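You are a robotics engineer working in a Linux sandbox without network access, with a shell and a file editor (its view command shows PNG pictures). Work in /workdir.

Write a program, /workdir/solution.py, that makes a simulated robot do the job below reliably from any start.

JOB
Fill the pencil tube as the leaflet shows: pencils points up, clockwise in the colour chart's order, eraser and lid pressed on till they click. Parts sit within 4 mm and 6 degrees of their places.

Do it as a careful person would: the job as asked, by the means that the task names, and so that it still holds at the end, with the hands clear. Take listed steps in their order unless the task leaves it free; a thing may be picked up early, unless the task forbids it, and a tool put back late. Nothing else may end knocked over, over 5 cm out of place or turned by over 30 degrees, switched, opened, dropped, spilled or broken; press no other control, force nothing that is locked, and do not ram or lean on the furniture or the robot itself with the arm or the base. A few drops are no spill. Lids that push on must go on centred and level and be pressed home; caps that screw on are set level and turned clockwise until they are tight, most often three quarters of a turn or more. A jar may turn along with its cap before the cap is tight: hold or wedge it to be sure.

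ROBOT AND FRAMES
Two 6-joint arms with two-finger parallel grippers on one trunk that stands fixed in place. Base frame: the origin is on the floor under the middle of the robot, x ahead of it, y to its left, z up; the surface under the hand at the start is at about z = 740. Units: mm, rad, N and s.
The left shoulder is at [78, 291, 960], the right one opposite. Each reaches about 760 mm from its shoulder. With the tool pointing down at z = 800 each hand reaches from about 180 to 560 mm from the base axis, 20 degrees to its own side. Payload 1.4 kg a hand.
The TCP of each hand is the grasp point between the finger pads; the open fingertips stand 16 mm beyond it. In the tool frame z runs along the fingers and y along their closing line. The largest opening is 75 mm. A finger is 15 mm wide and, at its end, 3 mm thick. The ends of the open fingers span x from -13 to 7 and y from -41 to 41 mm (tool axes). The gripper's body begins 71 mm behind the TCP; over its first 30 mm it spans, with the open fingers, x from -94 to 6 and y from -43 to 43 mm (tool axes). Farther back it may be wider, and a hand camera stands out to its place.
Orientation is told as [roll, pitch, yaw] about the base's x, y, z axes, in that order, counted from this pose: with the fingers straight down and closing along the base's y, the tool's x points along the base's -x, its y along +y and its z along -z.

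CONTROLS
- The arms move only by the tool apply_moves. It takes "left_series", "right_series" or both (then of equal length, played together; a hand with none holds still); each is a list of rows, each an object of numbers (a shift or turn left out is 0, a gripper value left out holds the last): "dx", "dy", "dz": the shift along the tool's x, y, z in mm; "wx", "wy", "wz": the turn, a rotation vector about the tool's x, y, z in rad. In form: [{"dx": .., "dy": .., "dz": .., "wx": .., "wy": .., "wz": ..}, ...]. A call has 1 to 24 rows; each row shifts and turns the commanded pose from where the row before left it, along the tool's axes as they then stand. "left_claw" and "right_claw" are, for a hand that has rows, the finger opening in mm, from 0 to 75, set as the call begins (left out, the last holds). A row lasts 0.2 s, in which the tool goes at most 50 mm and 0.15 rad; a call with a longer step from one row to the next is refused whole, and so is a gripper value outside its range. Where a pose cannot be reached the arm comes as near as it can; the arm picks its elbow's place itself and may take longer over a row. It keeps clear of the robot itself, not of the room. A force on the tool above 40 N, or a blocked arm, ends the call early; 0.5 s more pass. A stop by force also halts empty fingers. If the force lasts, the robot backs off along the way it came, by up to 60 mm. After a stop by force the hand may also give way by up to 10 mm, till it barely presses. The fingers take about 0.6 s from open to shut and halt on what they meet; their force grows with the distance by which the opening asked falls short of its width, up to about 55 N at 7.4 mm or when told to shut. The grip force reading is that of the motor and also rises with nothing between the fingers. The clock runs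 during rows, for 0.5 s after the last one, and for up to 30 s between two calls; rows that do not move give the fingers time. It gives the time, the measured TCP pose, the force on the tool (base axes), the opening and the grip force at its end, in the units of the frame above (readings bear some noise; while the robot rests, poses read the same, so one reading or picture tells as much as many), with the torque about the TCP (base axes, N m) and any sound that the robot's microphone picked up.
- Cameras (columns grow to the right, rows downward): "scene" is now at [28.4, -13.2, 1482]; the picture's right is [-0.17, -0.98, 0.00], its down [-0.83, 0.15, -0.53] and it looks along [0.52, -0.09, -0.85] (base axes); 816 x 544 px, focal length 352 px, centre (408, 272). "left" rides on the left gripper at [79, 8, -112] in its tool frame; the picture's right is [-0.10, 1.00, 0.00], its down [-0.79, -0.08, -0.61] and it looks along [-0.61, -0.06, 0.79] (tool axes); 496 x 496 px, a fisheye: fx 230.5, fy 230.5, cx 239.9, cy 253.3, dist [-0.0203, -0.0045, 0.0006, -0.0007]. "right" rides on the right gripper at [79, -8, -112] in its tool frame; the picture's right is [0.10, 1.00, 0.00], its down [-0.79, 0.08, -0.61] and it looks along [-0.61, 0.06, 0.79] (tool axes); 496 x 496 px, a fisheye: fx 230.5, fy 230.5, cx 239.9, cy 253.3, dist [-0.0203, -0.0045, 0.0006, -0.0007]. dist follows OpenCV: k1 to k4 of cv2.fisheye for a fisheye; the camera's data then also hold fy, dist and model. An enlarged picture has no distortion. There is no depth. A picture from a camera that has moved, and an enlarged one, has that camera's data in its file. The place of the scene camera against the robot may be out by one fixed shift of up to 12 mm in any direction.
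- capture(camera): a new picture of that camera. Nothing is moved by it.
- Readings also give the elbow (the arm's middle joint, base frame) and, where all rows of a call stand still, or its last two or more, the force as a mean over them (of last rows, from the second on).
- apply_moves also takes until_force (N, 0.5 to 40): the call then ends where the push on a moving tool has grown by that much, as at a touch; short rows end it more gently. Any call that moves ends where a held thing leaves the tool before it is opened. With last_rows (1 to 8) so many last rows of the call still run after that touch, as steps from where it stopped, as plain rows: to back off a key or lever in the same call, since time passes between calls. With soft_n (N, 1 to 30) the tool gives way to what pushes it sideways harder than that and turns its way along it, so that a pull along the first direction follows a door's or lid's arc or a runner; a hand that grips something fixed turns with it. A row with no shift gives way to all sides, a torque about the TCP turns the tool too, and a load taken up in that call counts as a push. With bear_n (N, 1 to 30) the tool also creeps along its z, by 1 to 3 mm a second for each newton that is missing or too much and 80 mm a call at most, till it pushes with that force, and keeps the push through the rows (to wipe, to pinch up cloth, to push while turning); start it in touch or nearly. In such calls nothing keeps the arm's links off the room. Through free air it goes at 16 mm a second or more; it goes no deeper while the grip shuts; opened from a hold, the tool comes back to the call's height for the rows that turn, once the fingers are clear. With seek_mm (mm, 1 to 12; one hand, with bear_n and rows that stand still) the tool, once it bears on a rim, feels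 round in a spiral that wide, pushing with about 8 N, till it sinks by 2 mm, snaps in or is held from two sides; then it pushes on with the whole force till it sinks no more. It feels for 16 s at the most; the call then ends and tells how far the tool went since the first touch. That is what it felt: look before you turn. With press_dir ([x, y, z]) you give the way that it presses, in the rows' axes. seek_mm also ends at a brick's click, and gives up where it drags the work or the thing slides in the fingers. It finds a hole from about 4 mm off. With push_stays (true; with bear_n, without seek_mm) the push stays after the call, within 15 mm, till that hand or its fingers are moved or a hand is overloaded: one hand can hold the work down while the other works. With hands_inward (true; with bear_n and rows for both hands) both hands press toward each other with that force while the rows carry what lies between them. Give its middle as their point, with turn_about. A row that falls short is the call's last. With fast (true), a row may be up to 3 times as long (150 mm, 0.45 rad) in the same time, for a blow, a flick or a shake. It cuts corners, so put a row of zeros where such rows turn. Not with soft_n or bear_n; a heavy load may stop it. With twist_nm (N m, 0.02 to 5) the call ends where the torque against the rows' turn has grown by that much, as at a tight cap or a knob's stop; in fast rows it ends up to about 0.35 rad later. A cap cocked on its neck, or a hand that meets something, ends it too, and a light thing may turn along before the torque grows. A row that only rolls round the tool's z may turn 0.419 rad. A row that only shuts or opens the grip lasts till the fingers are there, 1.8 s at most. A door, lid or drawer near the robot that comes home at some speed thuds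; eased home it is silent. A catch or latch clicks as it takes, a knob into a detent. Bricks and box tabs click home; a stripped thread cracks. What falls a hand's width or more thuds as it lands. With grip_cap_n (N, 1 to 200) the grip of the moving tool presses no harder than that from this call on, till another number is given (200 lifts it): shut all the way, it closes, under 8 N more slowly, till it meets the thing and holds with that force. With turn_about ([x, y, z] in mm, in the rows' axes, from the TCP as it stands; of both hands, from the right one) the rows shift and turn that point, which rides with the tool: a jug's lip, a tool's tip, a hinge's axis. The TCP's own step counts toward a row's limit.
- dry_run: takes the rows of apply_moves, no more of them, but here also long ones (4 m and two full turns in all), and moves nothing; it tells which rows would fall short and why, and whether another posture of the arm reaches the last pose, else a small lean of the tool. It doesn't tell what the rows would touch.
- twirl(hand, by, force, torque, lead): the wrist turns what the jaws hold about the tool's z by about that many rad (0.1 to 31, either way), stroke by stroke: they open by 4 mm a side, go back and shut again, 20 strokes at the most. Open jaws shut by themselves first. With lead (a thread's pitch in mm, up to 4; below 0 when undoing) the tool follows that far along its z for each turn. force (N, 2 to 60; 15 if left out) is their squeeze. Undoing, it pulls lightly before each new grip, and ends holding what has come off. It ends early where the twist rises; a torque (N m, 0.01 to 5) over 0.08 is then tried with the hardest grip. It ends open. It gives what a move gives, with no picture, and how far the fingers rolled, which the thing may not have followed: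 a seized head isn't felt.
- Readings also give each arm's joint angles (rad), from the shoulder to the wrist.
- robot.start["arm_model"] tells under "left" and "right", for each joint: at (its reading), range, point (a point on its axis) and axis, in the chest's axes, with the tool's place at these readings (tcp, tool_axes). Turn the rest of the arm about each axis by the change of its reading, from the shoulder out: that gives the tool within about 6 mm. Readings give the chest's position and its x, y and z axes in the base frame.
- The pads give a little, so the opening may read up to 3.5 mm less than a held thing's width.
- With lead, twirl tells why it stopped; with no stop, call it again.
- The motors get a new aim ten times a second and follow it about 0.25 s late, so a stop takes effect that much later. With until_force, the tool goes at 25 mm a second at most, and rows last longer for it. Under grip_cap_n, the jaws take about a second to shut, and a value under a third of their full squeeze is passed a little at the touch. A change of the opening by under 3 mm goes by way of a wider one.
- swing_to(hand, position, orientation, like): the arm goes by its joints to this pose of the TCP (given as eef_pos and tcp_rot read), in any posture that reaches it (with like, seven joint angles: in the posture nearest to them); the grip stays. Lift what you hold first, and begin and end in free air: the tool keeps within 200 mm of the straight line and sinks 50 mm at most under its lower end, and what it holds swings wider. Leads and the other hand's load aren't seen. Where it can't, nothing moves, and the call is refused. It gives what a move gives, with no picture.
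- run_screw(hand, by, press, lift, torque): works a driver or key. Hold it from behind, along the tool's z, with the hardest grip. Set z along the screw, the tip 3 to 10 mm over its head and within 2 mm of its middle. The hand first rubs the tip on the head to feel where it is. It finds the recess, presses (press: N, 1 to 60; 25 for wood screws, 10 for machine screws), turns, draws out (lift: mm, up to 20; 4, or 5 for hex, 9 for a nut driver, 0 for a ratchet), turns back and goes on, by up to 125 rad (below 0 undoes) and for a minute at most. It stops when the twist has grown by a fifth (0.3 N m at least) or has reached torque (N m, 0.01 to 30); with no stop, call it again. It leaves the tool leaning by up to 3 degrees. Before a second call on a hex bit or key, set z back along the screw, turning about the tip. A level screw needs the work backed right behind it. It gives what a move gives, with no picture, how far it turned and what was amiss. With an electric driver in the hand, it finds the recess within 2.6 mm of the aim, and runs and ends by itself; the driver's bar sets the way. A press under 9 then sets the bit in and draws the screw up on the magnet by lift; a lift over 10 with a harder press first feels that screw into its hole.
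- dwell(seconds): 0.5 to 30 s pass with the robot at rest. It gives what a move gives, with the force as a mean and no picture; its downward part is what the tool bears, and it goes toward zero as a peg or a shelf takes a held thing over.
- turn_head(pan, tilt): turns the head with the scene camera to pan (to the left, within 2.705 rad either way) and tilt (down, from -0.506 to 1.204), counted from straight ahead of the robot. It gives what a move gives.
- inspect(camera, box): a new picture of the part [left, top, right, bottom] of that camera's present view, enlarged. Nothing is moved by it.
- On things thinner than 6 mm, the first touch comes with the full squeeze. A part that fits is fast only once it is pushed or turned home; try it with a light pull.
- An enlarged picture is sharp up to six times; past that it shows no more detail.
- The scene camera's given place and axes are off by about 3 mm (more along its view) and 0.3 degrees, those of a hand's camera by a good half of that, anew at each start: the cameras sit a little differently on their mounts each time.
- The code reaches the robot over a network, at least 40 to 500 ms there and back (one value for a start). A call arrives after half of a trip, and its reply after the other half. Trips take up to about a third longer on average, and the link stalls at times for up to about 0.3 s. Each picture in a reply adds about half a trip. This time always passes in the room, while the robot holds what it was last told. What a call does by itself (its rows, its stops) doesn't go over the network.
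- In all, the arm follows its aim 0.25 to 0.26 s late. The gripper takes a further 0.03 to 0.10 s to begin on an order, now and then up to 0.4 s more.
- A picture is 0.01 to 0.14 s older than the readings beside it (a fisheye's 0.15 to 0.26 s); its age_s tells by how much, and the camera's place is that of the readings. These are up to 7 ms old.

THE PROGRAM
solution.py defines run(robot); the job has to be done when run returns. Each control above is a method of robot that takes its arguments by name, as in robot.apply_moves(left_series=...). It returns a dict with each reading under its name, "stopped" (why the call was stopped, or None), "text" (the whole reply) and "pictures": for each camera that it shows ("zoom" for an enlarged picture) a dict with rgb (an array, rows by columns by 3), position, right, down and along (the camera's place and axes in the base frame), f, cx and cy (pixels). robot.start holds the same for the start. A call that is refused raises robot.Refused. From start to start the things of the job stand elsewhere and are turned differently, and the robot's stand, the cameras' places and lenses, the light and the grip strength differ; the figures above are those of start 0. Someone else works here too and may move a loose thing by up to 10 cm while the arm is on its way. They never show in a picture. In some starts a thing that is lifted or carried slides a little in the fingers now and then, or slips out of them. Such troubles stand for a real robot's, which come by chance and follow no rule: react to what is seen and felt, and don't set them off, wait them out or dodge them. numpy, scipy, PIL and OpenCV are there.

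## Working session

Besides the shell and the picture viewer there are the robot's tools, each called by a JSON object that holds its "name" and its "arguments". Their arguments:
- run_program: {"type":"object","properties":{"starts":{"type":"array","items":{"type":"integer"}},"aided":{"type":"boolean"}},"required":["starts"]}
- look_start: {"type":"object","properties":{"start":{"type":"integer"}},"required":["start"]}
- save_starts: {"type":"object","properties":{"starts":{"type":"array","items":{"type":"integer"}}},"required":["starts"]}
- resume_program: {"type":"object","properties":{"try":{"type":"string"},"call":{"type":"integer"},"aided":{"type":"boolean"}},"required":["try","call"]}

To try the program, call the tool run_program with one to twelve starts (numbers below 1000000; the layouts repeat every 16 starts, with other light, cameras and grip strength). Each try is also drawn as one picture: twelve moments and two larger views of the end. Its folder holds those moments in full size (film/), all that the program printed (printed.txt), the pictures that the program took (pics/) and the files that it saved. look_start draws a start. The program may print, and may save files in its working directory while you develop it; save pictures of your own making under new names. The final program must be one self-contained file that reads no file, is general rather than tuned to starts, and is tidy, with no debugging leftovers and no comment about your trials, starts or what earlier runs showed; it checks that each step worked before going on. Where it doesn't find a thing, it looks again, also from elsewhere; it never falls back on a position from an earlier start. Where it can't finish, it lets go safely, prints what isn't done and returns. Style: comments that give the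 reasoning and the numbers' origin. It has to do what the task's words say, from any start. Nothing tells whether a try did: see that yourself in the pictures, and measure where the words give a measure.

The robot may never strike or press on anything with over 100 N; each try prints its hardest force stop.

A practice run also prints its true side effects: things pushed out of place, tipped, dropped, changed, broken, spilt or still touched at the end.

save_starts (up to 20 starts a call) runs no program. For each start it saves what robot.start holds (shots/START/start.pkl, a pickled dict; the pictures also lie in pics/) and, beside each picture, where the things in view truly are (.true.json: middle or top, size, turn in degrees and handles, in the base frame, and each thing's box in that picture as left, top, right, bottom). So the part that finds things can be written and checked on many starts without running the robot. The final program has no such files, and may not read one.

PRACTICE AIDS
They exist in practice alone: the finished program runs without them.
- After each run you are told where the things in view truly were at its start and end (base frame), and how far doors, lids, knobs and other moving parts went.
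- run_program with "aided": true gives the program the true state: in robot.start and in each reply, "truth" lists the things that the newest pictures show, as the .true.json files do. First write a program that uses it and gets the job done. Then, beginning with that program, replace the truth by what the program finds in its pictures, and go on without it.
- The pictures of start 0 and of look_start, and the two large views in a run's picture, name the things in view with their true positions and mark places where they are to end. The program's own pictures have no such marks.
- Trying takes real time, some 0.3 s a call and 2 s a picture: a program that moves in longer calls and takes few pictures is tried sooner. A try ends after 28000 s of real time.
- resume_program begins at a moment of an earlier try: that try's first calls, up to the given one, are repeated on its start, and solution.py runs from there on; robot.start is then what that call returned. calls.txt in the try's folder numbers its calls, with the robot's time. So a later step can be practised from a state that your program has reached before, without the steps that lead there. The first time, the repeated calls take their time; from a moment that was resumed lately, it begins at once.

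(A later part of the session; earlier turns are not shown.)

{"name": "run_program", "arguments": {"starts": [80,82,84,86,90,91], "aided": true}}

```text
start 80: the program ran to its end; ended at 313 s after 140 calls; force stops 0; side effects: none; picture: runs/030_start80/film.png
truly, at the start (base frame, mm): round stone holder middle [500.0, -155.0, 755.0], turned -93.0 degrees; short card tube middle [336.0, -186.0, 784.0], turned -6.0 degrees; ten-hole insert middle [665.0, -321.0, 796.0], turned 175.0 degrees; red drawing pencil middle [519.0, 103.0, 761.0], turned -89.0 degrees; orange drawing pencil middle [521.0, 7.0, 761.0], turned -89.0 degrees; yellow drawing pencil middle [519.0, 175.0, 761.0], turned -89.0 degrees; green drawing pencil middle [520.0, 55.0, 761.0], turned -89.0 degrees; teal drawing pencil middle [521.0, -41.0, 761.0], turned -89.0 degrees; blue drawing pencil middle [519.0, 127.0, 761.0], turned -89.0 degrees; purple drawing pencil middle [520.0, 31.0, 761.0], turned -89.0 degrees; pink drawing pencil middle [519.0, 151.0, 761.0], turned -89.0 degrees; brown drawing pencil middle [521.0, -17.0, 761.0], turned -89.0 degrees; black drawing pencil middle [520.0, 79.0, 761.0], turned -89.0 degrees; round cap eraser middle [642.0, -141.0, 752.0], turned 79.0 degrees; tall clear lid middle [569.0, -530.0, 801.0], turned -104.0 degrees; pencil tray middle [520.0, 67.0, 750.0], turned -89.0 degrees
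truly, at the end (base frame, mm): round stone holder middle [500.0, -155.0, 755.0], turned -93.0 degrees; short card tube middle [500.0, -156.0, 794.0], turned -10.0 degrees; ten-hole insert middle [655.0, -414.0, 765.0], turned -25.0 degrees; red drawing pencil middle [519.0, 103.0, 761.0], turned -89.0 degrees; orange drawing pencil middle [521.0, 7.0, 761.0], turned -89.0 degrees; yellow drawing pencil middle [519.0, 175.0, 761.0], turned -89.0 degrees; green drawing pencil middle [520.0, 55.0, 761.0], turned -89.0 degrees; teal drawing pencil middle [521.0, -41.0, 761.0], turned -89.0 degrees; blue drawing pencil middle [519.0, 127.0, 761.0], turned -89.0 degrees; purple drawing pencil middle [520.0, 31.0, 761.0], turned -89.0 degrees; pink drawing pencil middle [519.0, 151.0, 761.0], turned -89.0 degrees; brown drawing pencil middle [521.0, -17.0, 761.0], turned -89.0 degrees; black drawing pencil middle [520.0, 79.0, 761.0], turned -89.0 degrees; round cap eraser middle [642.0, -141.0, 752.0], turned 79.0 degrees; tall clear lid middle [569.0, -530.0, 801.0], turned -104.0 degrees; teal t-shirt middle [524.0, -720.0, 775.0]
79 insert: the right arm was stopped: test drop
112 insert: the right arm was stopped: stopped in row 8 (right hand): the held thing left the tool; the commanded pose is now the measured one
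129 insert: no hand reaches the insert
131 insert: no hand reaches the insert
133 insert: no hand reaches the insert
135 insert: no hand reaches the insert
137 insert: no hand reaches the insert
139 insert: no hand reaches the insert
140 Not fitted: insert, eraser, red, orange, yellow, green, teal, blue, purple, pink, brown, black, lid

start 82: the program ran to its end; ended at 1367 s after 780 calls; force stops 0; side effects: none; picture: runs/030_start82/film.png
truly, at the start (base frame, mm): round stone holder middle [459.0, -99.0, 755.0], turned 98.0 degrees; short card tube middle [550.0, -284.0, 790.0], turned 104.0 degrees; ten-hole insert middle [378.0, -262.0, 796.0], turned 13.0 degrees; red drawing pencil middle [520.0, 151.0, 761.0], turned -90.0 degrees; orange drawing pencil middle [520.0, 55.0, 761.0], turned -90.0 degrees; yellow drawing pencil middle [520.0, 223.0, 761.0], turned -90.0 degrees; green drawing pencil middle [520.0, 103.0, 761.0], turned -90.0 degrees; teal drawing pencil middle [520.0, 7.0, 761.0], turned -90.0 degrees; blue drawing pencil middle [520.0, 175.0, 761.0], turned -90.0 degrees; purple drawing pencil middle [520.0, 79.0, 761.0], turned -90.0 degrees; pink drawing pencil middle [520.0, 199.0, 761.0], turned -90.0 degrees; brown drawing pencil middle [520.0, 31.0, 761.0], turned -90.0 degrees; black drawing pencil middle [520.0, 127.0, 761.0], turned -90.0 degrees; round cap eraser middle [649.0, -183.0, 752.0], turned 30.0 degrees; tall clear lid middle [422.0, -488.0, 801.0], turned -89.0 degrees; pencil tray middle [520.0, 115.0, 750.0], turned -90.0 degrees
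truly, at the end (base frame, mm): round stone holder middle [459.0, -99.0, 755.0], turned 98.0 degrees; short card tube middle [257.0, -91.0, 769.0], turned 141.0 degrees; ten-hole insert middle [272.0, -73.0, 769.0], turned -41.0 degrees; red drawing pencil middle [520.0, 151.0, 761.0], turned -90.0 degrees; orange drawing pencil middle [520.0, 55.0, 761.0], turned -90.0 degrees; yellow drawing pencil middle [520.0, 223.0, 761.0], turned -90.0 degrees; green drawing pencil middle [520.0, 103.0, 761.0], turned -90.0 degrees; teal drawing pencil middle [520.0, 7.0, 761.0], turned -90.0 degrees; blue drawing pencil middle [520.0, 175.0, 761.0], turned -90.0 degrees; purple drawing pencil middle [520.0, 79.0, 761.0], turned -90.0 degrees; pink drawing pencil middle [520.0, 199.0, 761.0], turned -90.0 degrees; brown drawing pencil middle [520.0, 31.0, 761.0], turned -90.0 degrees; black drawing pencil middle [520.0, 127.0, 761.0], turned -90.0 degrees; round cap eraser middle [310.0, -26.0, 769.0], turned -39.0 degrees; tall clear lid middle [311.0, -25.0, 769.0], turned -39.0 degrees; teal t-shirt middle [524.0, -670.0, 775.0]
80 insert: the right arm was stopped: test drop
222 eraser: the right arm was stopped: test drop
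247 eraser: the eraser does not lie as it seemed to
299 eraser: the eraser does not lie as it seemed to
353 eraser: the left arm is at the end of its reach
575 lid: the tube is not where it was
590 lid: the tube is not where it was
603 lid: the tube is not where it was
617 lid: the tube is not where it was
631 lid: the tube is not where it was
645 lid: the tube is not where it was
659 lid: the tube is not where it was
672 lid: the tube is not where it was
780 Not fitted: lid

start 84: the program ran to its end; ended at 1028 s after 495 calls; force stops 0; side effects: pt eraser is still touched; picture: runs/030_start84/film.png
truly, at the start (base frame, mm): round stone holder middle [515.0, -50.0, 755.0], turned -90.0 degrees; short card tube middle [551.0, -214.0, 790.0], turned 44.0 degrees; ten-hole insert middle [484.0, -303.0, 802.0], turned -153.0 degrees; red drawing pencil middle [526.0, 197.0, 761.0], turned -94.0 degrees; orange drawing pencil middle [519.0, 101.0, 761.0], turned -94.0 degrees; yellow drawing pencil middle [531.0, 268.0, 761.0], turned -94.0 degrees; green drawing pencil middle [523.0, 149.0, 761.0], turned -94.0 degrees; teal drawing pencil middle [516.0, 53.0, 761.0], turned -94.0 degrees; blue drawing pencil middle [528.0, 220.0, 761.0], turned -94.0 degrees; purple drawing pencil middle [521.0, 125.0, 761.0], turned -94.0 degrees; pink drawing pencil middle [529.0, 244.0, 761.0], turned -94.0 degrees; brown drawing pencil middle [518.0, 77.0, 761.0], turned -94.0 degrees; black drawing pencil middle [524.0, 173.0, 761.0], turned -94.0 degrees; round cap eraser middle [419.0, -77.0, 752.0], turned 163.0 degrees; tall clear lid middle [652.0, -217.0, 801.0], turned -168.0 degrees; pencil tray middle [524.0, 161.0, 750.0], turned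 -94.0 degrees
truly, at the end (base frame, mm): round stone holder middle [515.0, -50.0, 755.0], turned -90.0 degrees; short card tube middle [516.0, -50.0, 794.0], turned 120.0 degrees; ten-hole insert middle [516.0, -50.0, 810.0], turned 82.0 degrees; red drawing pencil middle [526.0, 197.0, 761.0], turned -94.0 degrees; orange drawing pencil middle [519.0, 101.0, 761.0], turned -94.0 degrees; yellow drawing pencil middle [531.0, 268.0, 761.0], turned -94.0 degrees; green drawing pencil middle [523.0, 149.0, 761.0], turned -94.0 degrees; teal drawing pencil middle [516.0, 53.0, 761.0], turned -94.0 degrees; blue drawing pencil middle [528.0, 220.0, 761.0], turned -94.0 degrees; purple drawing pencil middle [521.0, 125.0, 761.0], turned -94.0 degrees; pink drawing pencil middle [529.0, 244.0, 761.0], turned -94.0 degrees; brown drawing pencil middle [518.0, 77.0, 761.0], turned -94.0 degrees; black drawing pencil middle [524.0, 173.0, 761.0], turned -94.0 degrees; round cap eraser middle [516.0, -51.0, 882.0], turned 26.0 degrees; tall clear lid middle [652.0, -217.0, 801.0], turned -168.0 degrees; tube tray middle [506.0, -238.0, 747.0], turned -92.0 degrees
44 tube: the right arm was stopped: test drop
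153 insert: the right arm was stopped: test drop
346 eraser: the left arm was stopped: test drop
CRASH

start 86: the program ran to its end; ended at 1102 s after 686 calls; force stops 0; side effects: none; picture: runs/030_start86/film.png
truly, at the start (base frame, mm): round stone holder middle [503.0, -148.0, 755.0], turned -88.0 degrees; short card tube middle [637.0, -201.0, 784.0], turned 144.0 degrees; ten-hole insert middle [650.0, -385.0, 796.0], turned 148.0 degrees; red drawing pencil middle [520.0, 101.0, 761.0], turned -90.0 degrees; orange drawing pencil middle [520.0, 5.0, 761.0], turned -90.0 degrees; yellow drawing pencil middle [520.0, 173.0, 761.0], turned -90.0 degrees; green drawing pencil middle [520.0, 53.0, 761.0], turned -90.0 degrees; teal drawing pencil middle [520.0, -43.0, 761.0], turned -90.0 degrees; blue drawing pencil middle [520.0, 125.0, 761.0], turned -90.0 degrees; purple drawing pencil middle [520.0, 29.0, 761.0], turned -90.0 degrees; pink drawing pencil middle [520.0, 149.0, 761.0], turned -90.0 degrees; brown drawing pencil middle [520.0, -19.0, 761.0], turned -90.0 degrees; black drawing pencil middle [520.0, 77.0, 761.0], turned -90.0 degrees; round cap eraser middle [493.0, -423.0, 758.0], turned -108.0 degrees; tall clear lid middle [485.0, -294.0, 807.0], turned 88.0 degrees; tube tray middle [515.0, -340.0, 747.0], turned -90.0 degrees
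truly, at the end (base frame, mm): round stone holder middle [503.0, -148.0, 755.0], turned -88.0 degrees; short card tube middle [264.0, -94.0, 769.0], turned 157.0 degrees; ten-hole insert middle [272.0, -74.0, 769.0], turned -22.0 degrees; red drawing pencil middle [520.0, 101.0, 761.0], turned -90.0 degrees; orange drawing pencil middle [520.0, 5.0, 761.0], turned -90.0 degrees; yellow drawing pencil middle [520.0, 173.0, 761.0], turned -90.0 degrees; green drawing pencil middle [520.0, 53.0, 761.0], turned -90.0 degrees; teal drawing pencil middle [520.0, -43.0, 761.0], turned -90.0 degrees; blue drawing pencil middle [520.0, 125.0, 761.0], turned -90.0 degrees; purple drawing pencil middle [520.0, 29.0, 761.0], turned -90.0 degrees; pink drawing pencil middle [520.0, 149.0, 761.0], turned -90.0 degrees; brown drawing pencil middle [520.0, -19.0, 761.0], turned -90.0 degrees; black drawing pencil middle [520.0, 77.0, 761.0], turned -90.0 degrees; round cap eraser middle [295.0, -19.0, 769.0], turned -23.0 degrees; tall clear lid middle [297.0, -16.0, 769.0], turned 157.0 degrees; teal t-shirt middle [524.0, -720.0, 775.0]
82 insert: the right arm was stopped: test drop
223 eraser: the right arm was stopped: test drop
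244 eraser: the eraser does not lie as it seemed to
291 eraser: the left camera does not show the eraser where it was
480 lid: the tube is not where it was
495 lid: the tube is not where it was
508 lid: the tube is not where it was
521 lid: the tube is not where it was
535 lid: the tube is not where it was
549 lid: the tube is not where it was
562 lid: the tube is not where it was
576 lid: the tube is not where it was
686 Not fitted: lid

start 90: the program ran to its end; ended at 1057 s after 669 calls; force stops 0; side effects: pt lid is still touched; picture: runs/030_start90/film.png
truly, at the start (base frame, mm): round stone holder middle [525.0, -152.0, 755.0], turned -86.0 degrees; short card tube middle [384.0, -123.0, 784.0], turned -180.0 degrees; ten-hole insert middle [525.0, -390.0, 802.0], turned -107.0 degrees; red drawing pencil middle [528.0, 99.0, 761.0], turned -90.0 degrees; orange drawing pencil middle [528.0, 3.0, 761.0], turned -90.0 degrees; yellow drawing pencil middle [528.0, 171.0, 761.0], turned -90.0 degrees; green drawing pencil middle [528.0, 51.0, 761.0], turned -90.0 degrees; teal drawing pencil middle [528.0, -45.0, 761.0], turned -90.0 degrees; blue drawing pencil middle [528.0, 123.0, 761.0], turned -90.0 degrees; purple drawing pencil middle [528.0, 27.0, 761.0], turned -90.0 degrees; pink drawing pencil middle [528.0, 147.0, 761.0], turned -90.0 degrees; brown drawing pencil middle [528.0, -21.0, 761.0], turned -90.0 degrees; black drawing pencil middle [528.0, 75.0, 761.0], turned -90.0 degrees; round cap eraser middle [440.0, -369.0, 758.0], turned -158.0 degrees; tall clear lid middle [645.0, -165.0, 801.0], turned 12.0 degrees; tube tray middle [514.0, -348.0, 747.0], turned -94.0 degrees
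truly, at the end (base frame, mm): round stone holder middle [525.0, -152.0, 755.0], turned -86.0 degrees; short card tube middle [380.0, -9.0, 788.0], turned -141.0 degrees; ten-hole insert middle [380.0, -6.0, 803.0], turned -134.0 degrees; red drawing pencil middle [528.0, 100.0, 761.0], turned -90.0 degrees; orange drawing pencil middle [528.0, 4.0, 761.0], turned -90.0 degrees; yellow drawing pencil middle [528.0, 172.0, 761.0], turned -90.0 degrees; green drawing pencil middle [528.0, 52.0, 761.0], turned -90.0 degrees; teal drawing pencil middle [528.0, -44.0, 761.0], turned -90.0 degrees; blue drawing pencil middle [528.0, 124.0, 761.0], turned -90.0 degrees; purple drawing pencil middle [528.0, 28.0, 761.0], turned -90.0 degrees; pink drawing pencil middle [528.0, 148.0, 761.0], turned -90.0 degrees; brown drawing pencil middle [528.0, -20.0, 761.0], turned -90.0 degrees; black drawing pencil middle [528.0, 76.0, 761.0], turned -90.0 degrees; round cap eraser middle [382.0, 3.0, 863.0], turned 81.0 degrees; tall clear lid middle [382.0, 5.0, 871.0], turned 58.0 degrees; pencil tray middle [529.0, 64.0, 750.0], turned -90.0 degrees
87 insert: the right arm was stopped: test drop
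114 insert: the right arm was stopped: stopped in row 4 (right hand): the held thing left the tool; the commanded pose is now the measured one
232 eraser: the right arm was stopped: test drop
455 lid: the tube is not where it was
470 lid: the tube is not where it was
484 lid: the tube is not where it was
498 lid: the tube is not where it was
511 lid: the tube is not where it was
525 lid: the tube is not where it was
539 lid: the tube is not where it was
553 lid: the tube is not where it was
669 Not fitted: lid

start 91: the program ran to its end; ended at 583 s after 297 calls; force stops 0; side effects: none; picture: runs/030_start91/film.png
truly, at the start (base frame, mm): round stone holder middle [516.0, -101.0, 755.0], turned 92.0 degrees; short card tube middle [534.0, -219.0, 790.0], turned 43.0 degrees; ten-hole insert middle [370.0, -318.0, 796.0], turned 13.0 degrees; red drawing pencil middle [537.0, 154.0, 761.0], turned -82.0 degrees; orange drawing pencil middle [551.0, 59.0, 761.0], turned -82.0 degrees; yellow drawing pencil middle [527.0, 226.0, 761.0], turned -82.0 degrees; green drawing pencil middle [544.0, 107.0, 761.0], turned -82.0 degrees; teal drawing pencil middle [558.0, 12.0, 761.0], turned -82.0 degrees; blue drawing pencil middle [534.0, 178.0, 761.0], turned -82.0 degrees; purple drawing pencil middle [548.0, 83.0, 761.0], turned -82.0 degrees; pink drawing pencil middle [530.0, 202.0, 761.0], turned -82.0 degrees; brown drawing pencil middle [555.0, 36.0, 761.0], turned -82.0 degrees; black drawing pencil middle [541.0, 131.0, 761.0], turned -82.0 degrees; round cap eraser middle [603.0, -162.0, 752.0], turned -163.0 degrees; tall clear lid middle [640.0, -312.0, 801.0], turned -114.0 degrees; tube tray middle [515.0, -290.0, 747.0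], turned -90.0 degrees
truly, at the end (base frame, mm): round stone holder middle [516.0, -101.0, 755.0], turned 92.0 degrees; short card tube middle [516.0, -101.0, 794.0], turned 82.0 degrees; ten-hole insert middle [516.0, -101.0, 810.0], turned -115.0 degrees; red drawing pencil middle [537.0, 154.0, 761.0], turned -82.0 degrees; orange drawing pencil middle [551.0, 59.0, 761.0], turned -82.0 degrees; yellow drawing pencil middle [527.0, 226.0, 761.0], turned -82.0 degrees; green drawing pencil middle [544.0, 107.0, 761.0], turned -82.0 degrees; teal drawing pencil middle [558.0, 12.0, 761.0], turned -82.0 degrees; blue drawing pencil middle [534.0, 178.0, 761.0], turned -82.0 degrees; purple drawing pencil middle [548.0, 83.0, 761.0], turned -82.0 degrees; pink drawing pencil middle [530.0, 202.0, 761.0], turned -82.0 degrees; brown drawing pencil middle [555.0, 36.0, 761.0], turned -82.0 degrees; black drawing pencil middle [541.0, 131.0, 761.0], turned -82.0 degrees; round cap eraser middle [600.0, -163.0, 752.0], turned -163.0 degrees; tall clear lid middle [640.0, -312.0, 801.0], turned -114.0 degrees; teal t-shirt middle [524.0, -670.0, 775.0]
84 insert: the right arm was stopped: test drop
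211 eraser: the right arm was stopped: test drop
222 eraser: the right camera does not show the eraser where it was
233 eraser: the right camera does not show the eraser where it was
244 eraser: the right camera does not show the eraser where it was
257 eraser: the right camera does not show the eraser where it was
268 eraser: the right camera does not show the eraser where it was
279 eraser: the right camera does not show the eraser where it was
290 eraser: the right camera does not show the eraser where it was
297 Not fitted: eraser, red, orange, yellow, green, teal, blue, purple, pink, brown, black, lid
```

```bash
cd /workdir; cp dev/sol_028.py solution.py; cd runs; for s in 82 84 86 90; do echo "== $s"; grep -E "SHORT|PULLED|VERDICT|HEARD|SKEWED" 030_start$s/log.txt | cut -c1-110 | tr '\n' ';'; echo; done; tail -12 030_start84/log.txt | cut -c1-170; seg(){ awk -v a=$2 -v b=$3 '$1+0>=a && $1+0<=b' $1/log.txt | cut -c1-185; }; seg 030_start90 415 456
```

```text
== 82
SKEWED 3;341 SHORT [-0.   0.3 -1.1];344 PULLED eraser rise -0.8 gap 7.3;346 VERDICT eraser False [-0.2 -1.8 -1.1];377 HEARD snap apply_moves;394 PULLED eraser rise 6.3 gap -0.2;397 VERDICT eraser True [-0.8 -2.4 -4.1];436 SHORT [  0.1  -0.1 -11.6];439 PULLED lid rise 0.5 gap 7.2;442 VERDICT lid False [ -0.    0.5 -14.5];455 HEARD snap apply_moves;473 PULLED lid rise 3.2 gap 4.3;476 VERDICT lid False [  0.5  -0.1 -16.8];
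== 84
SKEWED 17;386 SHORT [0.4 0.  2.3];390 PULLED eraser rise -0.4 gap 8.6;392 VERDICT eraser False [ 0.4 -0.7  0.5];
== 86
222 HEARD thud apply_moves;SKEWED 8;339 SHORT [-0.6  0.5 -0.2];343 PULLED eraser rise -0.8 gap 8.7;346 VERDICT eraser False [-0.4 -0.6 -7.3];351 HEARD snap apply_moves;365 PULLED eraser rise 5.9 gap -0.1;368 VERDICT eraser True [ 1.3 -0.8 -7. ];412 SHORT [ 6.4 -2.8 -1.5];421 PULLED lid rise 2.5 gap 13.5;423 VERDICT lid False [ 5.8 -3.6 -2.2];456 HEARD snap apply_moves;
== 90
SKEWED 10;305 SHORT [-0.2 -0.8  1.2];309 PULLED eraser rise -0.7 gap 8.6;312 VERDICT eraser False [ 0.8  0.5 -7.5];316 HEARD snap apply_moves;334 PULLED eraser rise 6.4 gap 0.1;337 VERDICT eraser True [-0.  -0.6 -7.4];385 SHORT [ -0.2   0.2 -15.4];390 PULLED lid rise 0.7 gap 6.7;394 VERDICT lid False [ -0.5   0.4 -19. ];407 HEARD snap apply_moves;
  File "/workdir/dev/h.py", line 27, in <lambda>
    o=getattr(cls,name);setattr(cls,name,lambda s,*a,**k:f(o,s,*a,**k))
                                                         ~^^^^^^^^^^^^
  File "/workdir/dev/h.py", line 72, in f
    ck(s);log(f'{spy.n} == {nm}',*[x for x in a if isinstance(x,(str,float,int))]);return o(s,*a,**k)
                                                                                          ~^^^^^^^^^^
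  File "/workdir/dev/sol.py", line 1842, in insert
    raise Setback(f"the {name} does not go home on the {part.base}")
                                                        ^^^^
NameError: name 'part' is not defined. Did you mean: 'Part'?

wall 1748.5619413852692 {'apply_moves': array([838.8, 310. ]), 'swing_to': array([19.9, 15. ]), 'capture': array([21.7, 10. ]), 'inspect': array([411.8, 160. ])} cpu 347.
415  sr 2.0 -1.8 -2.0 5.6 > 0.1 -0.3 1.1 r -5 7 -11  [stops so far: 2]
416  sr 2.0 -1.7 -2.3 6.7 > 5.9 2.9 2.9 r 1 -12 13  [stops so far: 2]
417  sr 2.0 5.9 2.9 2.9 > 3.3 0.5 1.3 r -2 -2 12  [stops so far: 2]
418  sr 2.0 3.3 0.5 1.3 > 1.4 1.4 0.9 r -3 1 12  [stops so far: 2]
419  sr 2.0 1.4 1.4 0.9 > 2.1 -0.3 0.6 r -8 2 10  [stops so far: 2]
420  sr 2.0 2.1 -0.3 0.6 > -0.9 -0.1 -0.4 r -5 14 2  [stops so far: 2]
421 LOOK right f637 lid:q0.78/42 d0.7 tube:q0.41/93 d1.6 holder:q0.84/23 d4.4 | [-1.7 -2.1 92.5] lean [-6  4] sd [1.  0.9 1. ] T[-4 -9 -2]
422 LOOK scene f1992 lid:q0.83/52 d2.1 tube:q0.52/92 d0.5 holder:q0.77/78 d0.1 | [ 0.1 -0.8 91.4] lean [ 4 12] sd [0.5 0.4 0.7] T[ -5 -10  -1]
423  sr 0.6 -0.3 0.8 -0.9 > 0.5 -0.2 -0.6 r 7 -7 11  [stops so far: 2]
423 == sink 0.7716586626271045
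424  sr 0.6 0.5 -0.2 -4.0 > 1.0 0.4 2.9 r 1 -4 27 F 8 1 -0 push 0 z 84.3  [stops so far: 2]
425  sr 0.6 1.0 0.4 -7.9 > 0.9 0.4 1.9 r 0 -3 29 F 1 -1 1 push 0 z 74.5  [stops so far: 2]
426  sr 0.6 0.9 0.5 -3.0 > 0.5 0.3 0.1 r 2 -7 29 F -0 0 1 push 0 z 71.5  [stops so far: 2]
427  sr 0.6 0.5 0.3 -3.0 > 1.0 0.0 0.5 r -0 -3 27 F 2 0 0 push 0 z 68.0  [stops so far: 2]
428 LOOK right f700 lid:q0.87/42 d0.5 tube:q0.70/79 d1.2 holder:q0.95/14 d0.8 | [-1.5 -1.  69.1] lean [7 2] sd [0.5 0.4 0.6] T[-5 -9 -1]
429  sr 0.6 1.1 1.2 -1.6 > 1.0 1.0 -1.3 r 2 -6 24 F 0 0 3 push 0 z 68.8  [stops so far: 2]
430  sr 0.6 1.0 1.0 -1.3 > 1.1 0.4 -1.0 r 3 -5 14 F -2 -1 3 push 2 z 68.6  [stops so far: 2]
431 LOOK right f700 lid:q0.86/42 d0.6 tube:q0.68/79 d0.8 holder:q0.94/14 d0.3 | [-1.6 -1.1 69.3] lean [7 4] sd [0.5 0.4 0.7] T[-5 -9 -1]
432  sr 0.6 1.2 1.3 -1.8 > -1.0 -0.3 -0.6 r 0 -1 9 F -1 -0 6 push 5 z 68.1  [stops so far: 2]
433  sr 0.6 -1.0 -0.3 -0.6 > -0.7 -0.1 -0.4 r 0 -1 9 F -0 -0 6 push 5 z 67.9  [stops so far: 2]
434 LOOK right f692 lid:q0.88/42 d2.7 tube:q0.68/96 d0.4 holder:q0.95/11 d1.5 | [-1.3 -1.1 68.8] lean [12  8] sd [0.5 0.4 0.7] T[-4 -8 -2]
435  sr 0.6 0.9 1.1 -1.3 > -2.0 -1.3 -0.3 r -6 16 13 F 4 1 9 push 8 z 67.8  [stops so far: 2]
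436 LOOK right f674 lid:q0.91/26 d3.6 tube:q0.77/103 d0.5 holder:q0.96/10 d1.3 | [-0.4 -0.6 67.8] lean [4 8] sd [0.6 0.3 0.7] T[-4 -8 -1]
437  sr 0.6 0.2 0.4 -0.3 > 0.2 -0.1 0.3 r 6 -3 17 F 1 -0 11 push 12 z 67.2  [stops so far: 2]
438 LOOK right f669 lid:q0.85/42 d1.9 tube:q0.82/94 d0.7 holder:q0.48/10 d0.8 | [-1.1 -0.7 68. ] lean [16 10] sd [0.5 0.4 0.7] T[-4 -8 -1]
439  sr 0.6 0.7 0.7 -0.5 > -1.3 -2.0 2.3 r -11 12 29 F 1 1 15 push 15 z 65.2  [stops so far: 2]
440 LOOK right f664 lid:hid tube:q0.63/105 d3.6 holder:hid | [ 4.4  2.6 67. ] lean [-17  -9] sd [1.7 1.  1. ] T[ -6 -10   0]
441 STOPPED stopped in row 2 (right hand): the arm was blocked; the commanded pose is now the measured one
443  sr 0.6 -3.5 -3.1 0.5 > -7.5 -5.6 -4.0 r -25 31 25 F -1 -1 1 push 19 z 71.5  [stops so far: 3]
445  sr 2.0 -4.2 -3.1 10.7 > -2.2 -0.8 1.2 r -9 12 13  [stops so far: 3]
446  sr 2.0 -3.2 -1.9 5.9 > -1.6 -0.4 -0.9 r 2 2 4  [stops so far: 3]
447  sr 2.0 -4.8 -2.4 5.1 > 4.3 1.2 2.2 r 11 -19 5  [stops so far: 3]
448  sr 2.0 4.3 1.2 2.2 > 3.5 0.2 1.8 r 8 -17 9  [stops so far: 3]
449  sr 2.0 3.5 0.2 1.8 > 1.0 0.4 0.6 r 8 -8 6  [stops so far: 3]
450 LOOK right f602 lid:q0.84/42 d2.6 tube:q0.44/73 d1.1 holder:q0.85/24 d4.8 | [-5.9 -2.9 90.8] lean [31 20] sd [1.  1.2 0.9] T[-3 -8 -2]
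451 LOOK scene f1992 lid:q0.73/55 d1.9 tube:q0.34/92 d0.7 holder:q0.77/77 d0.1 | [-5.  -2.1 89.7] lean [39 26] sd [0.8 1.  0.7] T[ -5 -10  -1]
452 LOOK right f488 lid:q0.84/42 d1.0 tube:q0.42/72 d0.8 holder:q0.63/37 d0.2 | [-5.6 -2.5 90.6] lean [40 29] sd [1.2 1.3 1. ] T[-4 -9 -2]
453 LOOK scene f1992 lid:q0.79/54 d1.2 tube:q0.27/87 d1.1 holder:q0.76/79 d0.1 | [-5.1 -2.1 89.7] lean [47 33] sd [1.  1.2 0.7] T[ -5 -10  -1]
454 LOOK right f230 lid:q0.89/74 d0.4 tube:q0.44/70 d0.7 holder:q0.66/61 d0.1 | [-5.1 -2.4 89.6] lean [47 34] sd [1.2 1.5 0.7] T[ -5 -10  -1]
455 LOOK scene f1992 lid:q0.83/52 d0.3 tube:q0.25/79 d1.3 holder:q0.77/79 d0.1 | [-5.  -2.2 89.5] lean [48 34] sd [1.2 1.4 0.6] T[ -5 -10  -1]
455 PRINT lid: the tube is not where it was
455 == recover
456 CLAW right (0, 25) w57.4 grip 22.5 F[ 0.9  0.1 -1.7]  [stops so far: 3]
```

```bash
cd /workdir/runs; seg(){ awk -v a=$2 -v b=$3 '$1+0>=a && $1+0<=b' $1/log.txt | sed 's/\[stops so far.*//' | cut -c1-165; }; seg 030_start90 395 414; echo; seg 030_start82 449 492; echo; seg 030_start86 452 466
```

```text
395 LOOK right f738 lid:q0.83/42 d0.2 tube:q0.77/83 d0.4 holder:q0.93/11 d1.4 | [-0.6 -0.9 69.1] lean [11  7] sd [0.5 0.3 0.5] T[-4 -9 -1]
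396 LOOK scene f2000 lid:q0.83/46 d0.3 tube:q0.81/104 d0.3 holder:q0.81/87 d0.0 | [-0.5 -0.6 68.9] lean [11  6] sd [0.3 0.2 0.4] T[ -5 -10  -1]
396 == sink 0.7716586626271045
397  sr 0.6 0.1 0.6 -1.4 > -0.1 0.3 -1.4 r 4 1 -33 F 7 1 2 push 0 z 68.9  
398  sr 0.6 -0.1 0.3 -1.4 > 0.2 0.9 -1.1 r 4 1 -30 F 5 0 2 push 2 z 68.6  
399 LOOK right f704 lid:q0.89/42 d0.4 tube:q0.83/90 d0.1 holder:q0.93/13 d0.5 | [-0.4 -0.5 69.3] lean [1 3] sd [0.5 0.3 0.6] T[-5 -9 -2]
400  sr 0.6 0.3 0.5 -1.8 > 0.2 1.3 -0.5 r 5 -5 -28 F -5 -2 6 push 5 z 68.0  
401  sr 0.6 0.1 1.3 -0.5 > -0.0 1.0 -0.6 r 5 -3 -32 F -2 -0 6 push 5 z 68.1  
402 LOOK right f713 lid:q0.86/42 d0.3 tube:q0.81/89 d0.2 holder:q0.87/11 d1.3 | [-0.3 -0.2 68.9] lean [1 3] sd [0.5 0.3 0.6] T[-4 -9 -1]
403  sr 0.6 0.2 0.2 -1.4 > -0.4 -0.0 0.0 r 4 -1 -33 F -3 -1 10 push 8 z 67.5  
404 LOOK right f704 lid:q0.90/24 d0.6 tube:q0.79/93 d0.4 holder:q0.86/12 d0.7 | [-0.1 -0.2 68.3] lean [1 4] sd [0.5 0.3 0.7] T[-5 -9 -1]
405  sr 0.6 0.1 0.1 -0.8 > 0.0 -0.5 -0.0 r 3 0 -34 F -1 -0 12 push 12 z 67.5  
406 LOOK right f703 lid:q0.83/41 d1.7 tube:q0.71/101 d1.3 holder:q0.41/13 d0.9 | [-0.2 -0.2 68.2] lean [14 12] sd [0.5 0.3 0.7] T[-4 -9  0]
407 HEARD snap apply_moves
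407  sr 0.6 -0.1 -0.1 -0.7 > -0.8 -2.1 2.7 r -7 12 -6 F 2 -1 16 push 15 z 64.7  
408 LOOK right f699 lid:hid tube:q0.64/103 d3.2 holder:q0.08/11 d3.1 | [ 4.   2.6 66.7] lean [-17  -8] sd [1.8 1.  1.1] T[ -5 -10   0]
409 STOPPED stopped in row 2 (right hand): the arm was blocked; the commanded pose is now the measured one
411  sr 0.6 -3.1 -3.0 0.8 > -7.2 -6.2 -3.2 r -26 30 -5 F 0 -1 0 push 19 z 70.7  
413  sr 2.0 -2.6 -2.4 7.4 > -0.9 -0.9 1.3 r -13 5 -18  
414  sr 2.0 -3.1 -2.8 8.1 > -0.5 -1.1 3.1 r -8 7 -20  

449  sr 0.6 0.5 0.3 -0.3 > 0.7 -0.2 -0.4 r 3 -5 2 F -2 -2 2 push 2 z 67.9  
450 LOOK right f772 lid:q0.85/42 d0.6 tube:q0.74/88 d0.3 holder:q0.84/20 d1.1 | [-0.7  0.1 69.2] lean [10  2] sd [0.5 0.3 0.7] T[ 1  6 -2]
451  sr 0.6 0.5 0.1 -1.7 > 0.6 0.7 -1.9 r 3 -0 4 F 4 2 7 push 5 z 69.4  
452 LOOK right f763 lid:q0.86/42 d0.6 tube:q0.76/88 d0.2 holder:q0.85/21 d0.2 | [-1.1 -0.2 69.9] lean [6 4] sd [0.5 0.3 0.7] T[ 1  6 -2]
453  sr 0.6 0.8 0.6 -2.0 > 1.5 -0.1 0.5 r 6 -7 3 F -3 -2 10 push 8 z 67.5  
454 LOOK right f772 lid:q0.90/31 d0.2 tube:q0.72/87 d1.4 holder:q0.50/21 d0.2 | [-0.3  0.1 67.8] lean [14  6] sd [0.5 0.3 0.7] T[2 6 0]
455 HEARD snap apply_moves
455  sr 0.6 0.2 -0.2 -0.3 > -1.0 -0.9 0.6 r -3 5 31 F 3 0 12 push 12 z 66.9  
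456 LOOK right f763 lid:q0.75/42 d3.4 tube:q0.72/101 d0.5 holder:q0.94/18 d2.6 | [-1.2 -0.4 68.6] lean [10  6] sd [0.5 0.3 0.8] T[ 1  6 -2]
457  sr 0.6 0.7 0.8 -1.1 > 1.4 0.1 0.7 r 3 -3 43 F 2 -0 15 push 15 z 66.8  
458 LOOK right f764 lid:q0.74/40 d1.4 tube:q0.77/91 d1.8 holder:q0.47/20 d0.6 | [-1.  -0.2 67.6] lean [20  4] sd [0.5 0.3 0.8] T[ 1  6 -1]
459  sr 0.6 0.5 0.4 -0.1 > 0.7 -0.9 1.7 r -1 -2 55 F 0 -1 19 push 19 z 65.8  
460 LOOK right f755 lid:q0.57/42 d4.7 tube:q0.74/101 d2.9 holder:q0.45/20 d0.6 | [-1.9 -0.6 65.2] lean [29  8] sd [0.5 0.4 0.7] T[2 7 2]
461  sr 0.6 0.8 1.0 2.4 > 1.1 -0.5 6.6 r -1 -2 76 F 1 -0 22 push 22 z 60.9  
462 LOOK right f781 lid:q0.59/31 d1.7 tube:q0.42/76 d1.6 holder:q0.27/16 d1.1 | [-2.4  0.6 61. ] lean [21  3] sd [1.2 1.1 1.2] T[4 7 6]
463 LOOK right f606 lid:q0.79/37 d3.1 tube:q0.41/82 d2.0 holder:q0.34/35 d3.3 | [-4.6  0.2 63.2] lean [47  7] sd [1.4 1.3 1.5] T[5 7 4]
464 LOOK scene f1848 lid:q0.55/40 d4.4 tube:q0.82/81 d1.4 holder:q0.74/82 d0.1 | [-1.6  0.6 63.3] lean [37  5] sd [0.3 0.7 1.2] T[1 4 4]
466  sr 1.2 -5.7 -3.3 4.6 > -4.3 -1.8 -0.5 r -0 11 18  
467  sr 1.2 -4.3 -1.8 -0.5 > -4.1 -0.8 -1.2 r -0 11 20  
468  sr 1.2 -4.1 -0.8 -1.2 > -3.9 -0.9 -0.9 r -1 10 21  
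469  sr 1.2 -3.9 -0.9 -0.9 > -3.6 -1.3 -1.6 r -2 10 23  
470  sr 1.2 -3.6 -1.3 -1.6 > -3.6 -0.4 -1.3 r -2 7 24  
471  sr 1.2 -3.6 -0.4 -1.3 > -3.2 -1.4 -0.9 r -0 11 13  
472 LOOK scene f1841 lid:q0.79/46 d5.4 tube:q0.89/100 d3.3 | [-0.4  0.1 72.3] lean [24 14] sd [0.3 1.2 2. ] T[-1  5 -5]
473 LOOK right f701 lid:q0.88/30 d2.5 tube:q0.36/100 d2.2 | [-0.6 -0.  72.8] lean [13 10] sd [0.3 1.1 1.9] T[-1  5 -5]
473 PULLED lid rise 3.2 gap 4.3
474  sr 1.5 1.3 0.5 -4.0 > 0.2 -0.4 1.1 r 5 1 7 F -3 -2 1 push 0 z 67.7  
475  sr 1.5 0.2 -0.4 -1.4 > -0.0 0.5 -1.3 r 6 2 8 F -4 -1 2 push 0 z 67.6  
476 VERDICT lid False [  0.5  -0.1 -16.8]
477 LOOK right f719 lid:q0.84/42 d0.2 tube:q0.77/78 d0.8 holder:q0.86/17 d2.7 | [-1.5 -0.6 68.7] lean [18  6] sd [0.5 0.3 0.7] T[ 0  5 -2]
478 LOOK scene f1848 lid:q0.87/40 d1.3 tube:q0.95/77 d0.6 holder:q0.78/93 d0.1 | [-0.8 -0.1 67.6] lean [25  8] sd [0.3 0.3 0.5] T[ 0  5 -1]
478 == sink 0.9052389486495531
479  sr 0.6 0.2 0.1 -0.1 > 0.6 1.2 -1.8 r 5 -2 115 F 6 2 0 push 0 z 69.3  
480  sr 0.6 0.6 1.3 -1.8 > 1.1 1.9 0.2 r 6 -7 122 F -2 -1 4 push 2 z 67.3  
481  sr 0.6 1.1 1.9 0.2 > 0.6 0.7 -0.5 r 4 -3 115 F -0 -0 1 push 0 z 68.0  
482  sr 0.6 0.6 0.7 -0.5 > 0.6 1.4 -0.4 r 3 -4 117 F 0 0 1 push 2 z 67.9  
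483 LOOK right f734 lid:q0.88/42 d0.5 tube:q0.79/79 d0.4 holder:q0.94/12 d0.5 | [-1.6 -0.6 68.6] lean [17  6] sd [0.5 0.4 0.7] T[-1  5 -1]
484  sr 0.6 0.9 1.0 -1.1 > 2.2 0.5 -0.8 r 5 -3 120 F 5 1 6 push 5 z 68.3  
485 LOOK right f734 lid:q0.88/42 d0.8 tube:q0.74/79 d0.2 holder:q0.94/14 d1.3 | [-2.  -0.7 69.1] lean [15  7] sd [0.5 0.4 0.7] T[ 0  5 -1]
486  sr 0.6 1.2 1.3 -1.6 > 1.5 1.3 -0.6 r 0 -1 130 F 3 2 8 push 8 z 68.2  
487 LOOK right f729 lid:q0.85/42 d1.6 tube:q0.84/85 d0.1 holder:q0.93/12 d1.7 | [-2.  -0.6 69.1] lean [13  6] sd [0.5 0.4 0.7] T[ 0  6 -2]
488  sr 0.6 1.3 1.3 -1.6 > 0.6 -0.4 0.0 r -5 -0 141 F 3 1 12 push 12 z 67.5  
489 LOOK right f706 lid:q0.83/42 d2.9 tube:q0.83/98 d0.2 holder:q0.95/13 d2.2 | [-1.7 -0.5 68.7] lean [14  5] sd [0.5 0.4 0.7] T[-1  5 -1]
490  sr 0.6 1.0 1.0 -1.2 > -1.2 -2.3 1.7 r -10 0 150 F 2 1 14 push 15 z 65.7  
491 LOOK right f698 lid:hid tube:q0.64/102 d2.8 holder:q0.37/12 d0.7 | [ 4.4  1.5 66.8] lean [-8 -7] sd [1.7 1.1 1.1] T[-2  4  0]
492 STOPPED stopped in row 2 (right hand): the arm was blocked; the commanded pose is now the measured one

452  sr 0.6 -2.5 -1.0 -0.5 > -2.5 -1.4 -0.8 r -2 9 86 F 3 2 2 push 5 z 68.3  
453 LOOK right f600 lid:hid tube:q0.72/109 d0.3 holder:q0.90/14 d1.1 | [ 3.9 -1.5 69. ] lean [-6  9] sd [2.5 0.6 1.2] T[-2  4 -1]
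454  sr 0.6 -3.0 -2.7 -1.5 > -1.6 -2.2 -0.9 r -1 4 94 F 3 1 6 push 8 z 68.4  
455 LOOK right f572 lid:q0.79/42 d5.0 tube:q0.71/110 d0.6 holder:q0.77/20 d1.3 | [-1.3 -0.1 68.7] lean [38 -5] sd [0.7 0.3 0.7] T[ 0  7 -1]
456 HEARD snap apply_moves
456  sr 0.6 0.1 0.6 -1.2 > -2.4 -2.1 1.4 r -8 13 144 F -0 -0 13 push 12 z 66.1  
457 LOOK right f626 lid:hid tube:q0.77/106 d0.6 holder:q0.99/11 d1.7 | [ 3.4 -1.4 67.3] lean [-25  13] sd [1.9 0.6 1. ] T[-2  6  0]
458  sr 0.6 -2.4 -2.0 0.3 > -5.9 -7.2 6.6 r -23 -2 137 F -3 -0 19 push 15 z 61.0  
459 LOOK right f583 lid:hid tube:q0.47/120 d2.9 holder:q0.27/11 d1.2 | [ 9.5 -1.4 60.9] lean [-20 -11] sd [2.7 1.7 1.5] T[-1  4  7]
460 LOOK right f450 lid:hid tube:q0.49/125 d3.0 holder:q0.41/29 d2.0 | [ 9.6 -1.4 60.9] lean [-20 -11] sd [5.9 1.9 2.7] T[-1  4  7]
461 LOOK scene f1834 lid:q0.67/30 d6.8 tube:q0.48/65 d1.9 holder:q0.79/94 d0.1 | [ 3.2 -0.5 63.5] lean [ 46 -26] sd [1.2 1.3 1.6] T[0 6 4]
462 LOOK right f230 lid:q0.99/35 d1.4 tube:q0.58/116 d2.4 holder:q0.29/65 d1.8 | [ 4.6 -0.2 63.9] lean [ 87 -49] sd [3.  0.9 0.7] T[-1  5  4]
463 LOOK scene f1834 lid:q0.68/29 d1.6 tube:q0.42/93 d1.9 holder:q0.76/86 d0.1 | [ 3.4 -0.2 63.8] lean [ 82 -47] sd [0.8 0.6 0.5] T[0 7 4]
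464 STOPPED stopped in row 5 (right hand): the arm was blocked; the commanded pose is now the measured one
466  sr 0.6 -3.7 -4.1 3.8 > -9.1 -8.8 -0.7 r -36 38 203 F 0 0 0 push 19 z 68.2  
```

```bash
cd /workdir/runs; seg(){ awk -v a=$2 -v b=$3 '$1+0>=a && $1+0<=b' $1/log.txt | sed 's/\[stops so far.*//' | cut -c1-150; }; seg 030_start91 211 234 | grep -v " s[lr] "; echo; seg 030_start80 96 113; echo; seg 030_start90 103 115; echo;  seg 030_start84 346 412 | grep -vE " s[lr] (2|6|8|1)" | head -60
```

```text
211 TRAVEL right t=417.4 to [ 508.1 -102.1  983.1] room 0.96 w75.0 
211 PRINT eraser: the right arm was stopped: test drop
211 == recover
212 CLAW right (0, 40) w0.0 grip 45.6 F[-1.3 -0.3  1.6] 
214 CLAW right (12.0,) w12.2 grip 0.2 F[-1.2  0.2  0.4] 
217 TRAVEL right t=431.7 to [ 238.9 -543.8 1060.3] room 0.74 w12.2 
219 LOOK scene f2135 holder:q0.78/97 d0.2  T[ 1 -1  0]
219 == fit eraser
220 LOOK scene f2142 eraser:q0.53/34 d11.5  T[  92  -65 -111]
220 == take eraser 40
221 TRAVEL right t=440.8 to [ 482.4 -103.4  934.4] room 0.96 w40.1 
222 LOOK right f1656 eraser:q0.36/31 d7.5  T[  92  -65 -111]
222 PRINT eraser: the right camera does not show the eraser where it was
222 == recover
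224 CLAW right (52.1,) w51.9 grip 0.1 F[-0.2 -0.5 -0.3] 
227 TRAVEL right t=451.5 to [ 237.4 -545.4 1064.4] room 0.74 w51.9 
229 LOOK scene f2135 holder:q0.78/97 d0.1  T[ 0 -1  0]
229 == fit eraser
230 LOOK scene f2142 eraser:q0.46/34 d2.2  T[  92  -65 -111]
231 LOOK scene f2142 eraser:q0.51/34 d3.3  T[  94  -68 -111]
231 == take eraser 40
232 TRAVEL right t=462.2 to [ 488.6 -119.9  932.2] room 0.66 w39.8 
233 LOOK right f1656 eraser:q0.48/31 d3.2  T[  94  -68 -111]
233 PRINT eraser: the right camera does not show the eraser where it was
233 == recover

96 TRAVEL right t=226.1 to [ 609.1 -389.2  873.5] room 0.84 w75.2 
97 LOOK right f741 insert:q0.83/182 d1.3  T[-9  9  0]
98  sr 6.0 8.1 2.7 -24.0 > -0.9 2.3 -5.2 r -4 16 -10 
99  sr 6.0 7.1 5.0 -29.2 > 0.7 3.2 -2.1 r -1 12 1 
100 LOOK right f837 insert:q0.86/182 d1.4  T[-8  9  0]
101  sr 2.5 11.6 9.0 -36.6 > 6.2 1.0 4.5 r -2 -19 5 
102  sr 2.5 6.2 1.0 4.5 > 0.7 1.1 -0.3 r -0 3 -4 
103 LOOK right f850 insert:q0.84/181 d1.4  T[-8  9  0]
104  sr 1.8 7.9 4.7 -22.3 > 2.5 -0.0 2.4 r -11 -6 -87 
105  sr 1.8 2.5 -0.0 2.4 > -0.6 0.4 -1.5 r -9 5 -90 
106 LOOK right f889 insert:q0.87/183 d1.1  T[-8  9  0]
107 CLAW right (0, 25) w49.2 grip 20.8 F[-6.   0.8 -0.2] 
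108  sr 8.0 0.0 0.0 35.0 > 4.1 -1.3 8.9 r -5 -21 -2 
109  sr 8.0 4.1 -1.3 8.9 > 1.9 -1.1 5.5 r -1 -13 -2 
109 == set_down
110 STOPPED stopped in row 8 (right hand): the held thing left the tool; the commanded pose is now the measured one
112 TRAVEL right t=250.1 to [ 557.  -465.8  944.9] room 0.74 w0.0 
112 PRINT insert: the right arm was stopped: stopped in row 8 (right hand): the held thing left the tool; the commanded pose is now the measured one
112 == recover
113 CLAW right (0, 25) w0.0 grip 23.8 F[ 3.4 -1.7  2. ] 

104 CONFIRM insert True g0.88 [ 498.5 -318.4  764.3]
104 == take insert 75
105 TRAVEL right t=210.8 to [ 410.8 -294.1  829.6] room 0.72 w74.9 
106 LOOK right f831 insert:q0.89/182 d4.5  T[-8 -6  5]
107  sr 2.5 15.3 -3.0 -31.4 > 1.6 -0.5 1.7 r 9 4 26 
108 LOOK right f949 insert:q0.91/186 d1.5  T[-8 -6  5]
109  sr 1.8 10.2 -2.7 -20.3 > 0.9 -0.4 0.3 r 6 -2 80 
110 LOOK right f947 insert:q0.86/184 d0.7  T[-8 -6  4]
111 CLAW right (0, 25) w48.8 grip 23.0 F[-5.3 -0.9  1.1] 
112 STOPPED stopped in row 4 (right hand): the held thing left the tool; the commanded pose is now the measured one
114  sr 8.0 0.0 0.0 35.0 > -5.1 1.3 -6.0 r 1 23 6 
114 PRINT insert: the right arm was stopped: stopped in row 4 (right hand): the held thing left the tool; the commanded pose is now the measured one
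114 == recover
115 CLAW right (0, 25) w0.0 grip 45.9 F[ 0.6 -0.3  1.2] 

346 TRAVEL left t=808.9 to [463.5  -1.4 970.4] room 0.74 w75.2 
346 PRINT eraser: the left arm was stopped: test drop
346 == recover
347 CLAW left (0, 40) w0.1 grip 24.5 F[ 6.6 -6.5  1.7] 
349 CLAW left (12.1,) w12.0 grip 0.2 F[ 1.1 -1.   0.2] 
352 TRAVEL left t=824.5 to [ 253.9  528.3 1045. ] room 0.74 w12.0 
354 LOOK scene f2166 holder:q0.77/97 d0.1  T[-2  6  0]
354 == fit eraser
362 CONFIRM eraser True g0.98 [443.2 -71.3 742.5]
362 == take eraser 40
363 TRAVEL right t=855.6 to [417.6 -77.2 825.8] room 1.01 w39.8 
364 LOOK right f1640 eraser:q0.80/34 d3.7  T[-3  5  0]
366 LOOK right f1850 eraser:q0.89/34 d2.0  T[-3  5  0]
368 LOOK right f1850 eraser:q0.91/36 d0.5  T[-3  5  0]
369 CLAW right (0, 40) w15.8 grip 38.1 F[-4.  -2.4  2. ] 
370 == approach 1.0898123932346513
371 TRAVEL right t=870.9 to [512.7 -60.8 906.7] room 0.88 w15.8 
372 LOOK right f1368 eraser:q0.94/18 d2.3 | [ -0.5   2.1 129.3] lean [-26 -20] sd [2.  2.5 1.7] T[-3  4 -1]
373 LOOK right f723 eraser:q0.99/18 d0.3 insert:q0.86/103 d0.3 tube:q0.76/102 d1.3 | [ -1.3   2.1 129.5] lean [-36 -25] sd [0.8 0.4 0.4] T[-3  4 -1]
377 == insert 1.0898123932346513
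378 LOOK right f795 eraser:q0.93/18 d0.1 insert:q0.74/99 d0.2 tube:q0.74/102 d0.9 | [ -0.2  -0.4 119.4] lean [ 0 -8] sd [0.8 0.4 0.4] T[-3  5 -1]
379 LOOK scene f2166 eraser:hid insert:q0.77/79 d0.2 tube:q0.87/124 d0.1 | [ -0.1  -0.3 119.3] lean [ 0 -8] sd [0.8 0.4 0.4] T[-3  5 -1]
380  sr 0.6 -0.1 0.3 -4.8 > -0.9 -0.1 -2.6 r 1 5 -114 
381  sr 0.6 -0.9 -0.1 -2.6 > -0.8 0.8 0.1 r 3 -1 -111 
382  sr 0.6 -0.8 0.8 0.1 > -0.6 0.3 -0.4 r 0 -1 -112 
383  sr 0.6 -0.6 0.3 -0.4 > 0.3 -0.9 -0.5 r -4 -1 -125 
384  sr 0.6 0.3 -0.9 -0.5 > 0.1 -0.1 -0.3 r -1 -1 -122 
385  sr 0.6 0.1 -0.1 -0.3 > 0.1 -0.4 -0.5 r -1 -1 -122 
386  sr 0.6 0.1 -0.4 -3.5 > -0.2 -0.3 -2.8 r 2 3 -132 F -1 -0 2 push 0 z 114.3 
386 SHORT [0.4 0.  2.3]
389 LOOK scene f2158 eraser:hid insert:q0.77/75 d0.4 | [ -0.    0.6 112.3] lean [-4  5] sd [1.5 1.9 1.8] T[-2  4 -1]
390 LOOK right f852 eraser:q0.99/18 d0.1 insert:q0.82/85 d1.9 | [ -0.3  -1.1 112.6] lean [-3  8] sd [0.9 0.4 0.5] T[-3  5 -1]
390 PULLED eraser rise -0.4 gap 8.6
392 VERDICT eraser False [ 0.4 -0.7  0.5]
393 LOOK right f851 eraser:q0.99/18 d0.1 insert:q0.86/86 d0.4 tube:q0.77/101 d0.6 | [  0.1  -0.9 112.4] lean [-7  2] sd [0.8 0.4 0.4] T[-2  4 -1]
394 LOOK scene f2166 eraser:hid insert:q0.79/77 d0.2 tube:q0.89/120 d0.1 | [  0.3  -0.7 112.3] lean [-7  3] sd [0.7 0.4 0.4] T[-2  4 -1]
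394 == sink 1.0898123932346513
395  sr 0.6 -0.7 0.3 -4.0 > -0.8 0.2 -3.9 r -6 7 -136 F 0 -1 2 push 0 z 112.2 
396  sr 0.6 -0.8 0.2 -2.0 > 0.1 -0.8 -1.2 r -7 1 -130 F -6 -4 4 push 2 z 111.5 
397  sr 0.6 0.1 -0.8 -2.0 > -0.1 -0.3 -1.7 r -5 1 -129 F -7 -5 3 push 2 z 111.1 
398 LOOK right f844 eraser:q0.92/16 d0.1 insert:q0.83/84 d0.4 tube:q0.77/99 d0.7 | [  1.   -0.3 111.9] lean [-7 -3] sd [0.8 0.4 0.4] T[-2  4 -1]
399  sr 0.6 -0.9 -0.5 -2.0 > -1.0 -0.1 -1.5 r -8 3 -133 F -5 -2 6 push 5 z 111.4 
400 LOOK right f844 eraser:q0.92/16 d0.1 insert:q0.83/86 d0.4 tube:q0.78/99 d0.7 | [  1.3  -0.4 111.8] lean [-11  -2] sd [0.8 0.4 0.4] T[-3  4  0]
403 LOOK right f834 eraser:q0.92/16 d0.1 insert:q0.82/89 d0.6 tube:q0.71/104 d1.5 | [  0.   -0.7 113.3] lean [ -3 -17] sd [0.7 0.3 0.4] T[-3  6 -2]
404 LOOK scene f2158 eraser:hid insert:q0.79/77 d0.2 tube:q0.92/120 d0.1 | [  0.   -0.6 113.2] lean [ -3 -16] sd [0.7 0.4 0.4] T[-3  4 -2]
405  sr 0.6 -0.4 0.4 1.3 > -1.0 0.6 -0.2 r -3 3 -161 
406  sr 0.6 -1.0 0.6 -0.2 > 1.5 1.8 1.1 r 0 -9 -165 
407  sr 0.6 1.5 1.8 1.1 > -0.0 0.4 0.0 r -4 1 -176 
408  sr 0.6 -0.0 0.4 0.0 > 0.1 0.5 -0.2 r -3 -2 -170 
409  sr 0.6 0.1 0.5 -0.2 > 0.2 0.1 -0.4 r -7 -2 -173 
410  sr 0.6 0.2 0.1 -0.4 > -0.2 -0.3 -0.6 r -5 2 -179 
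410 == sink 1.0898123932346513
411  sr 0.6 -0.2 -0.3 -4.0 > -0.0 -0.2 -1.4 r -0 2 -189 F -4 -1 1 push 0 z 112.5 
412  sr 0.6 -0.0 -0.2 -4.2 > -0.0 -0.3 -3.6 r -0 3 -190 F -2 -0 2 push 0 z 111.9 
```

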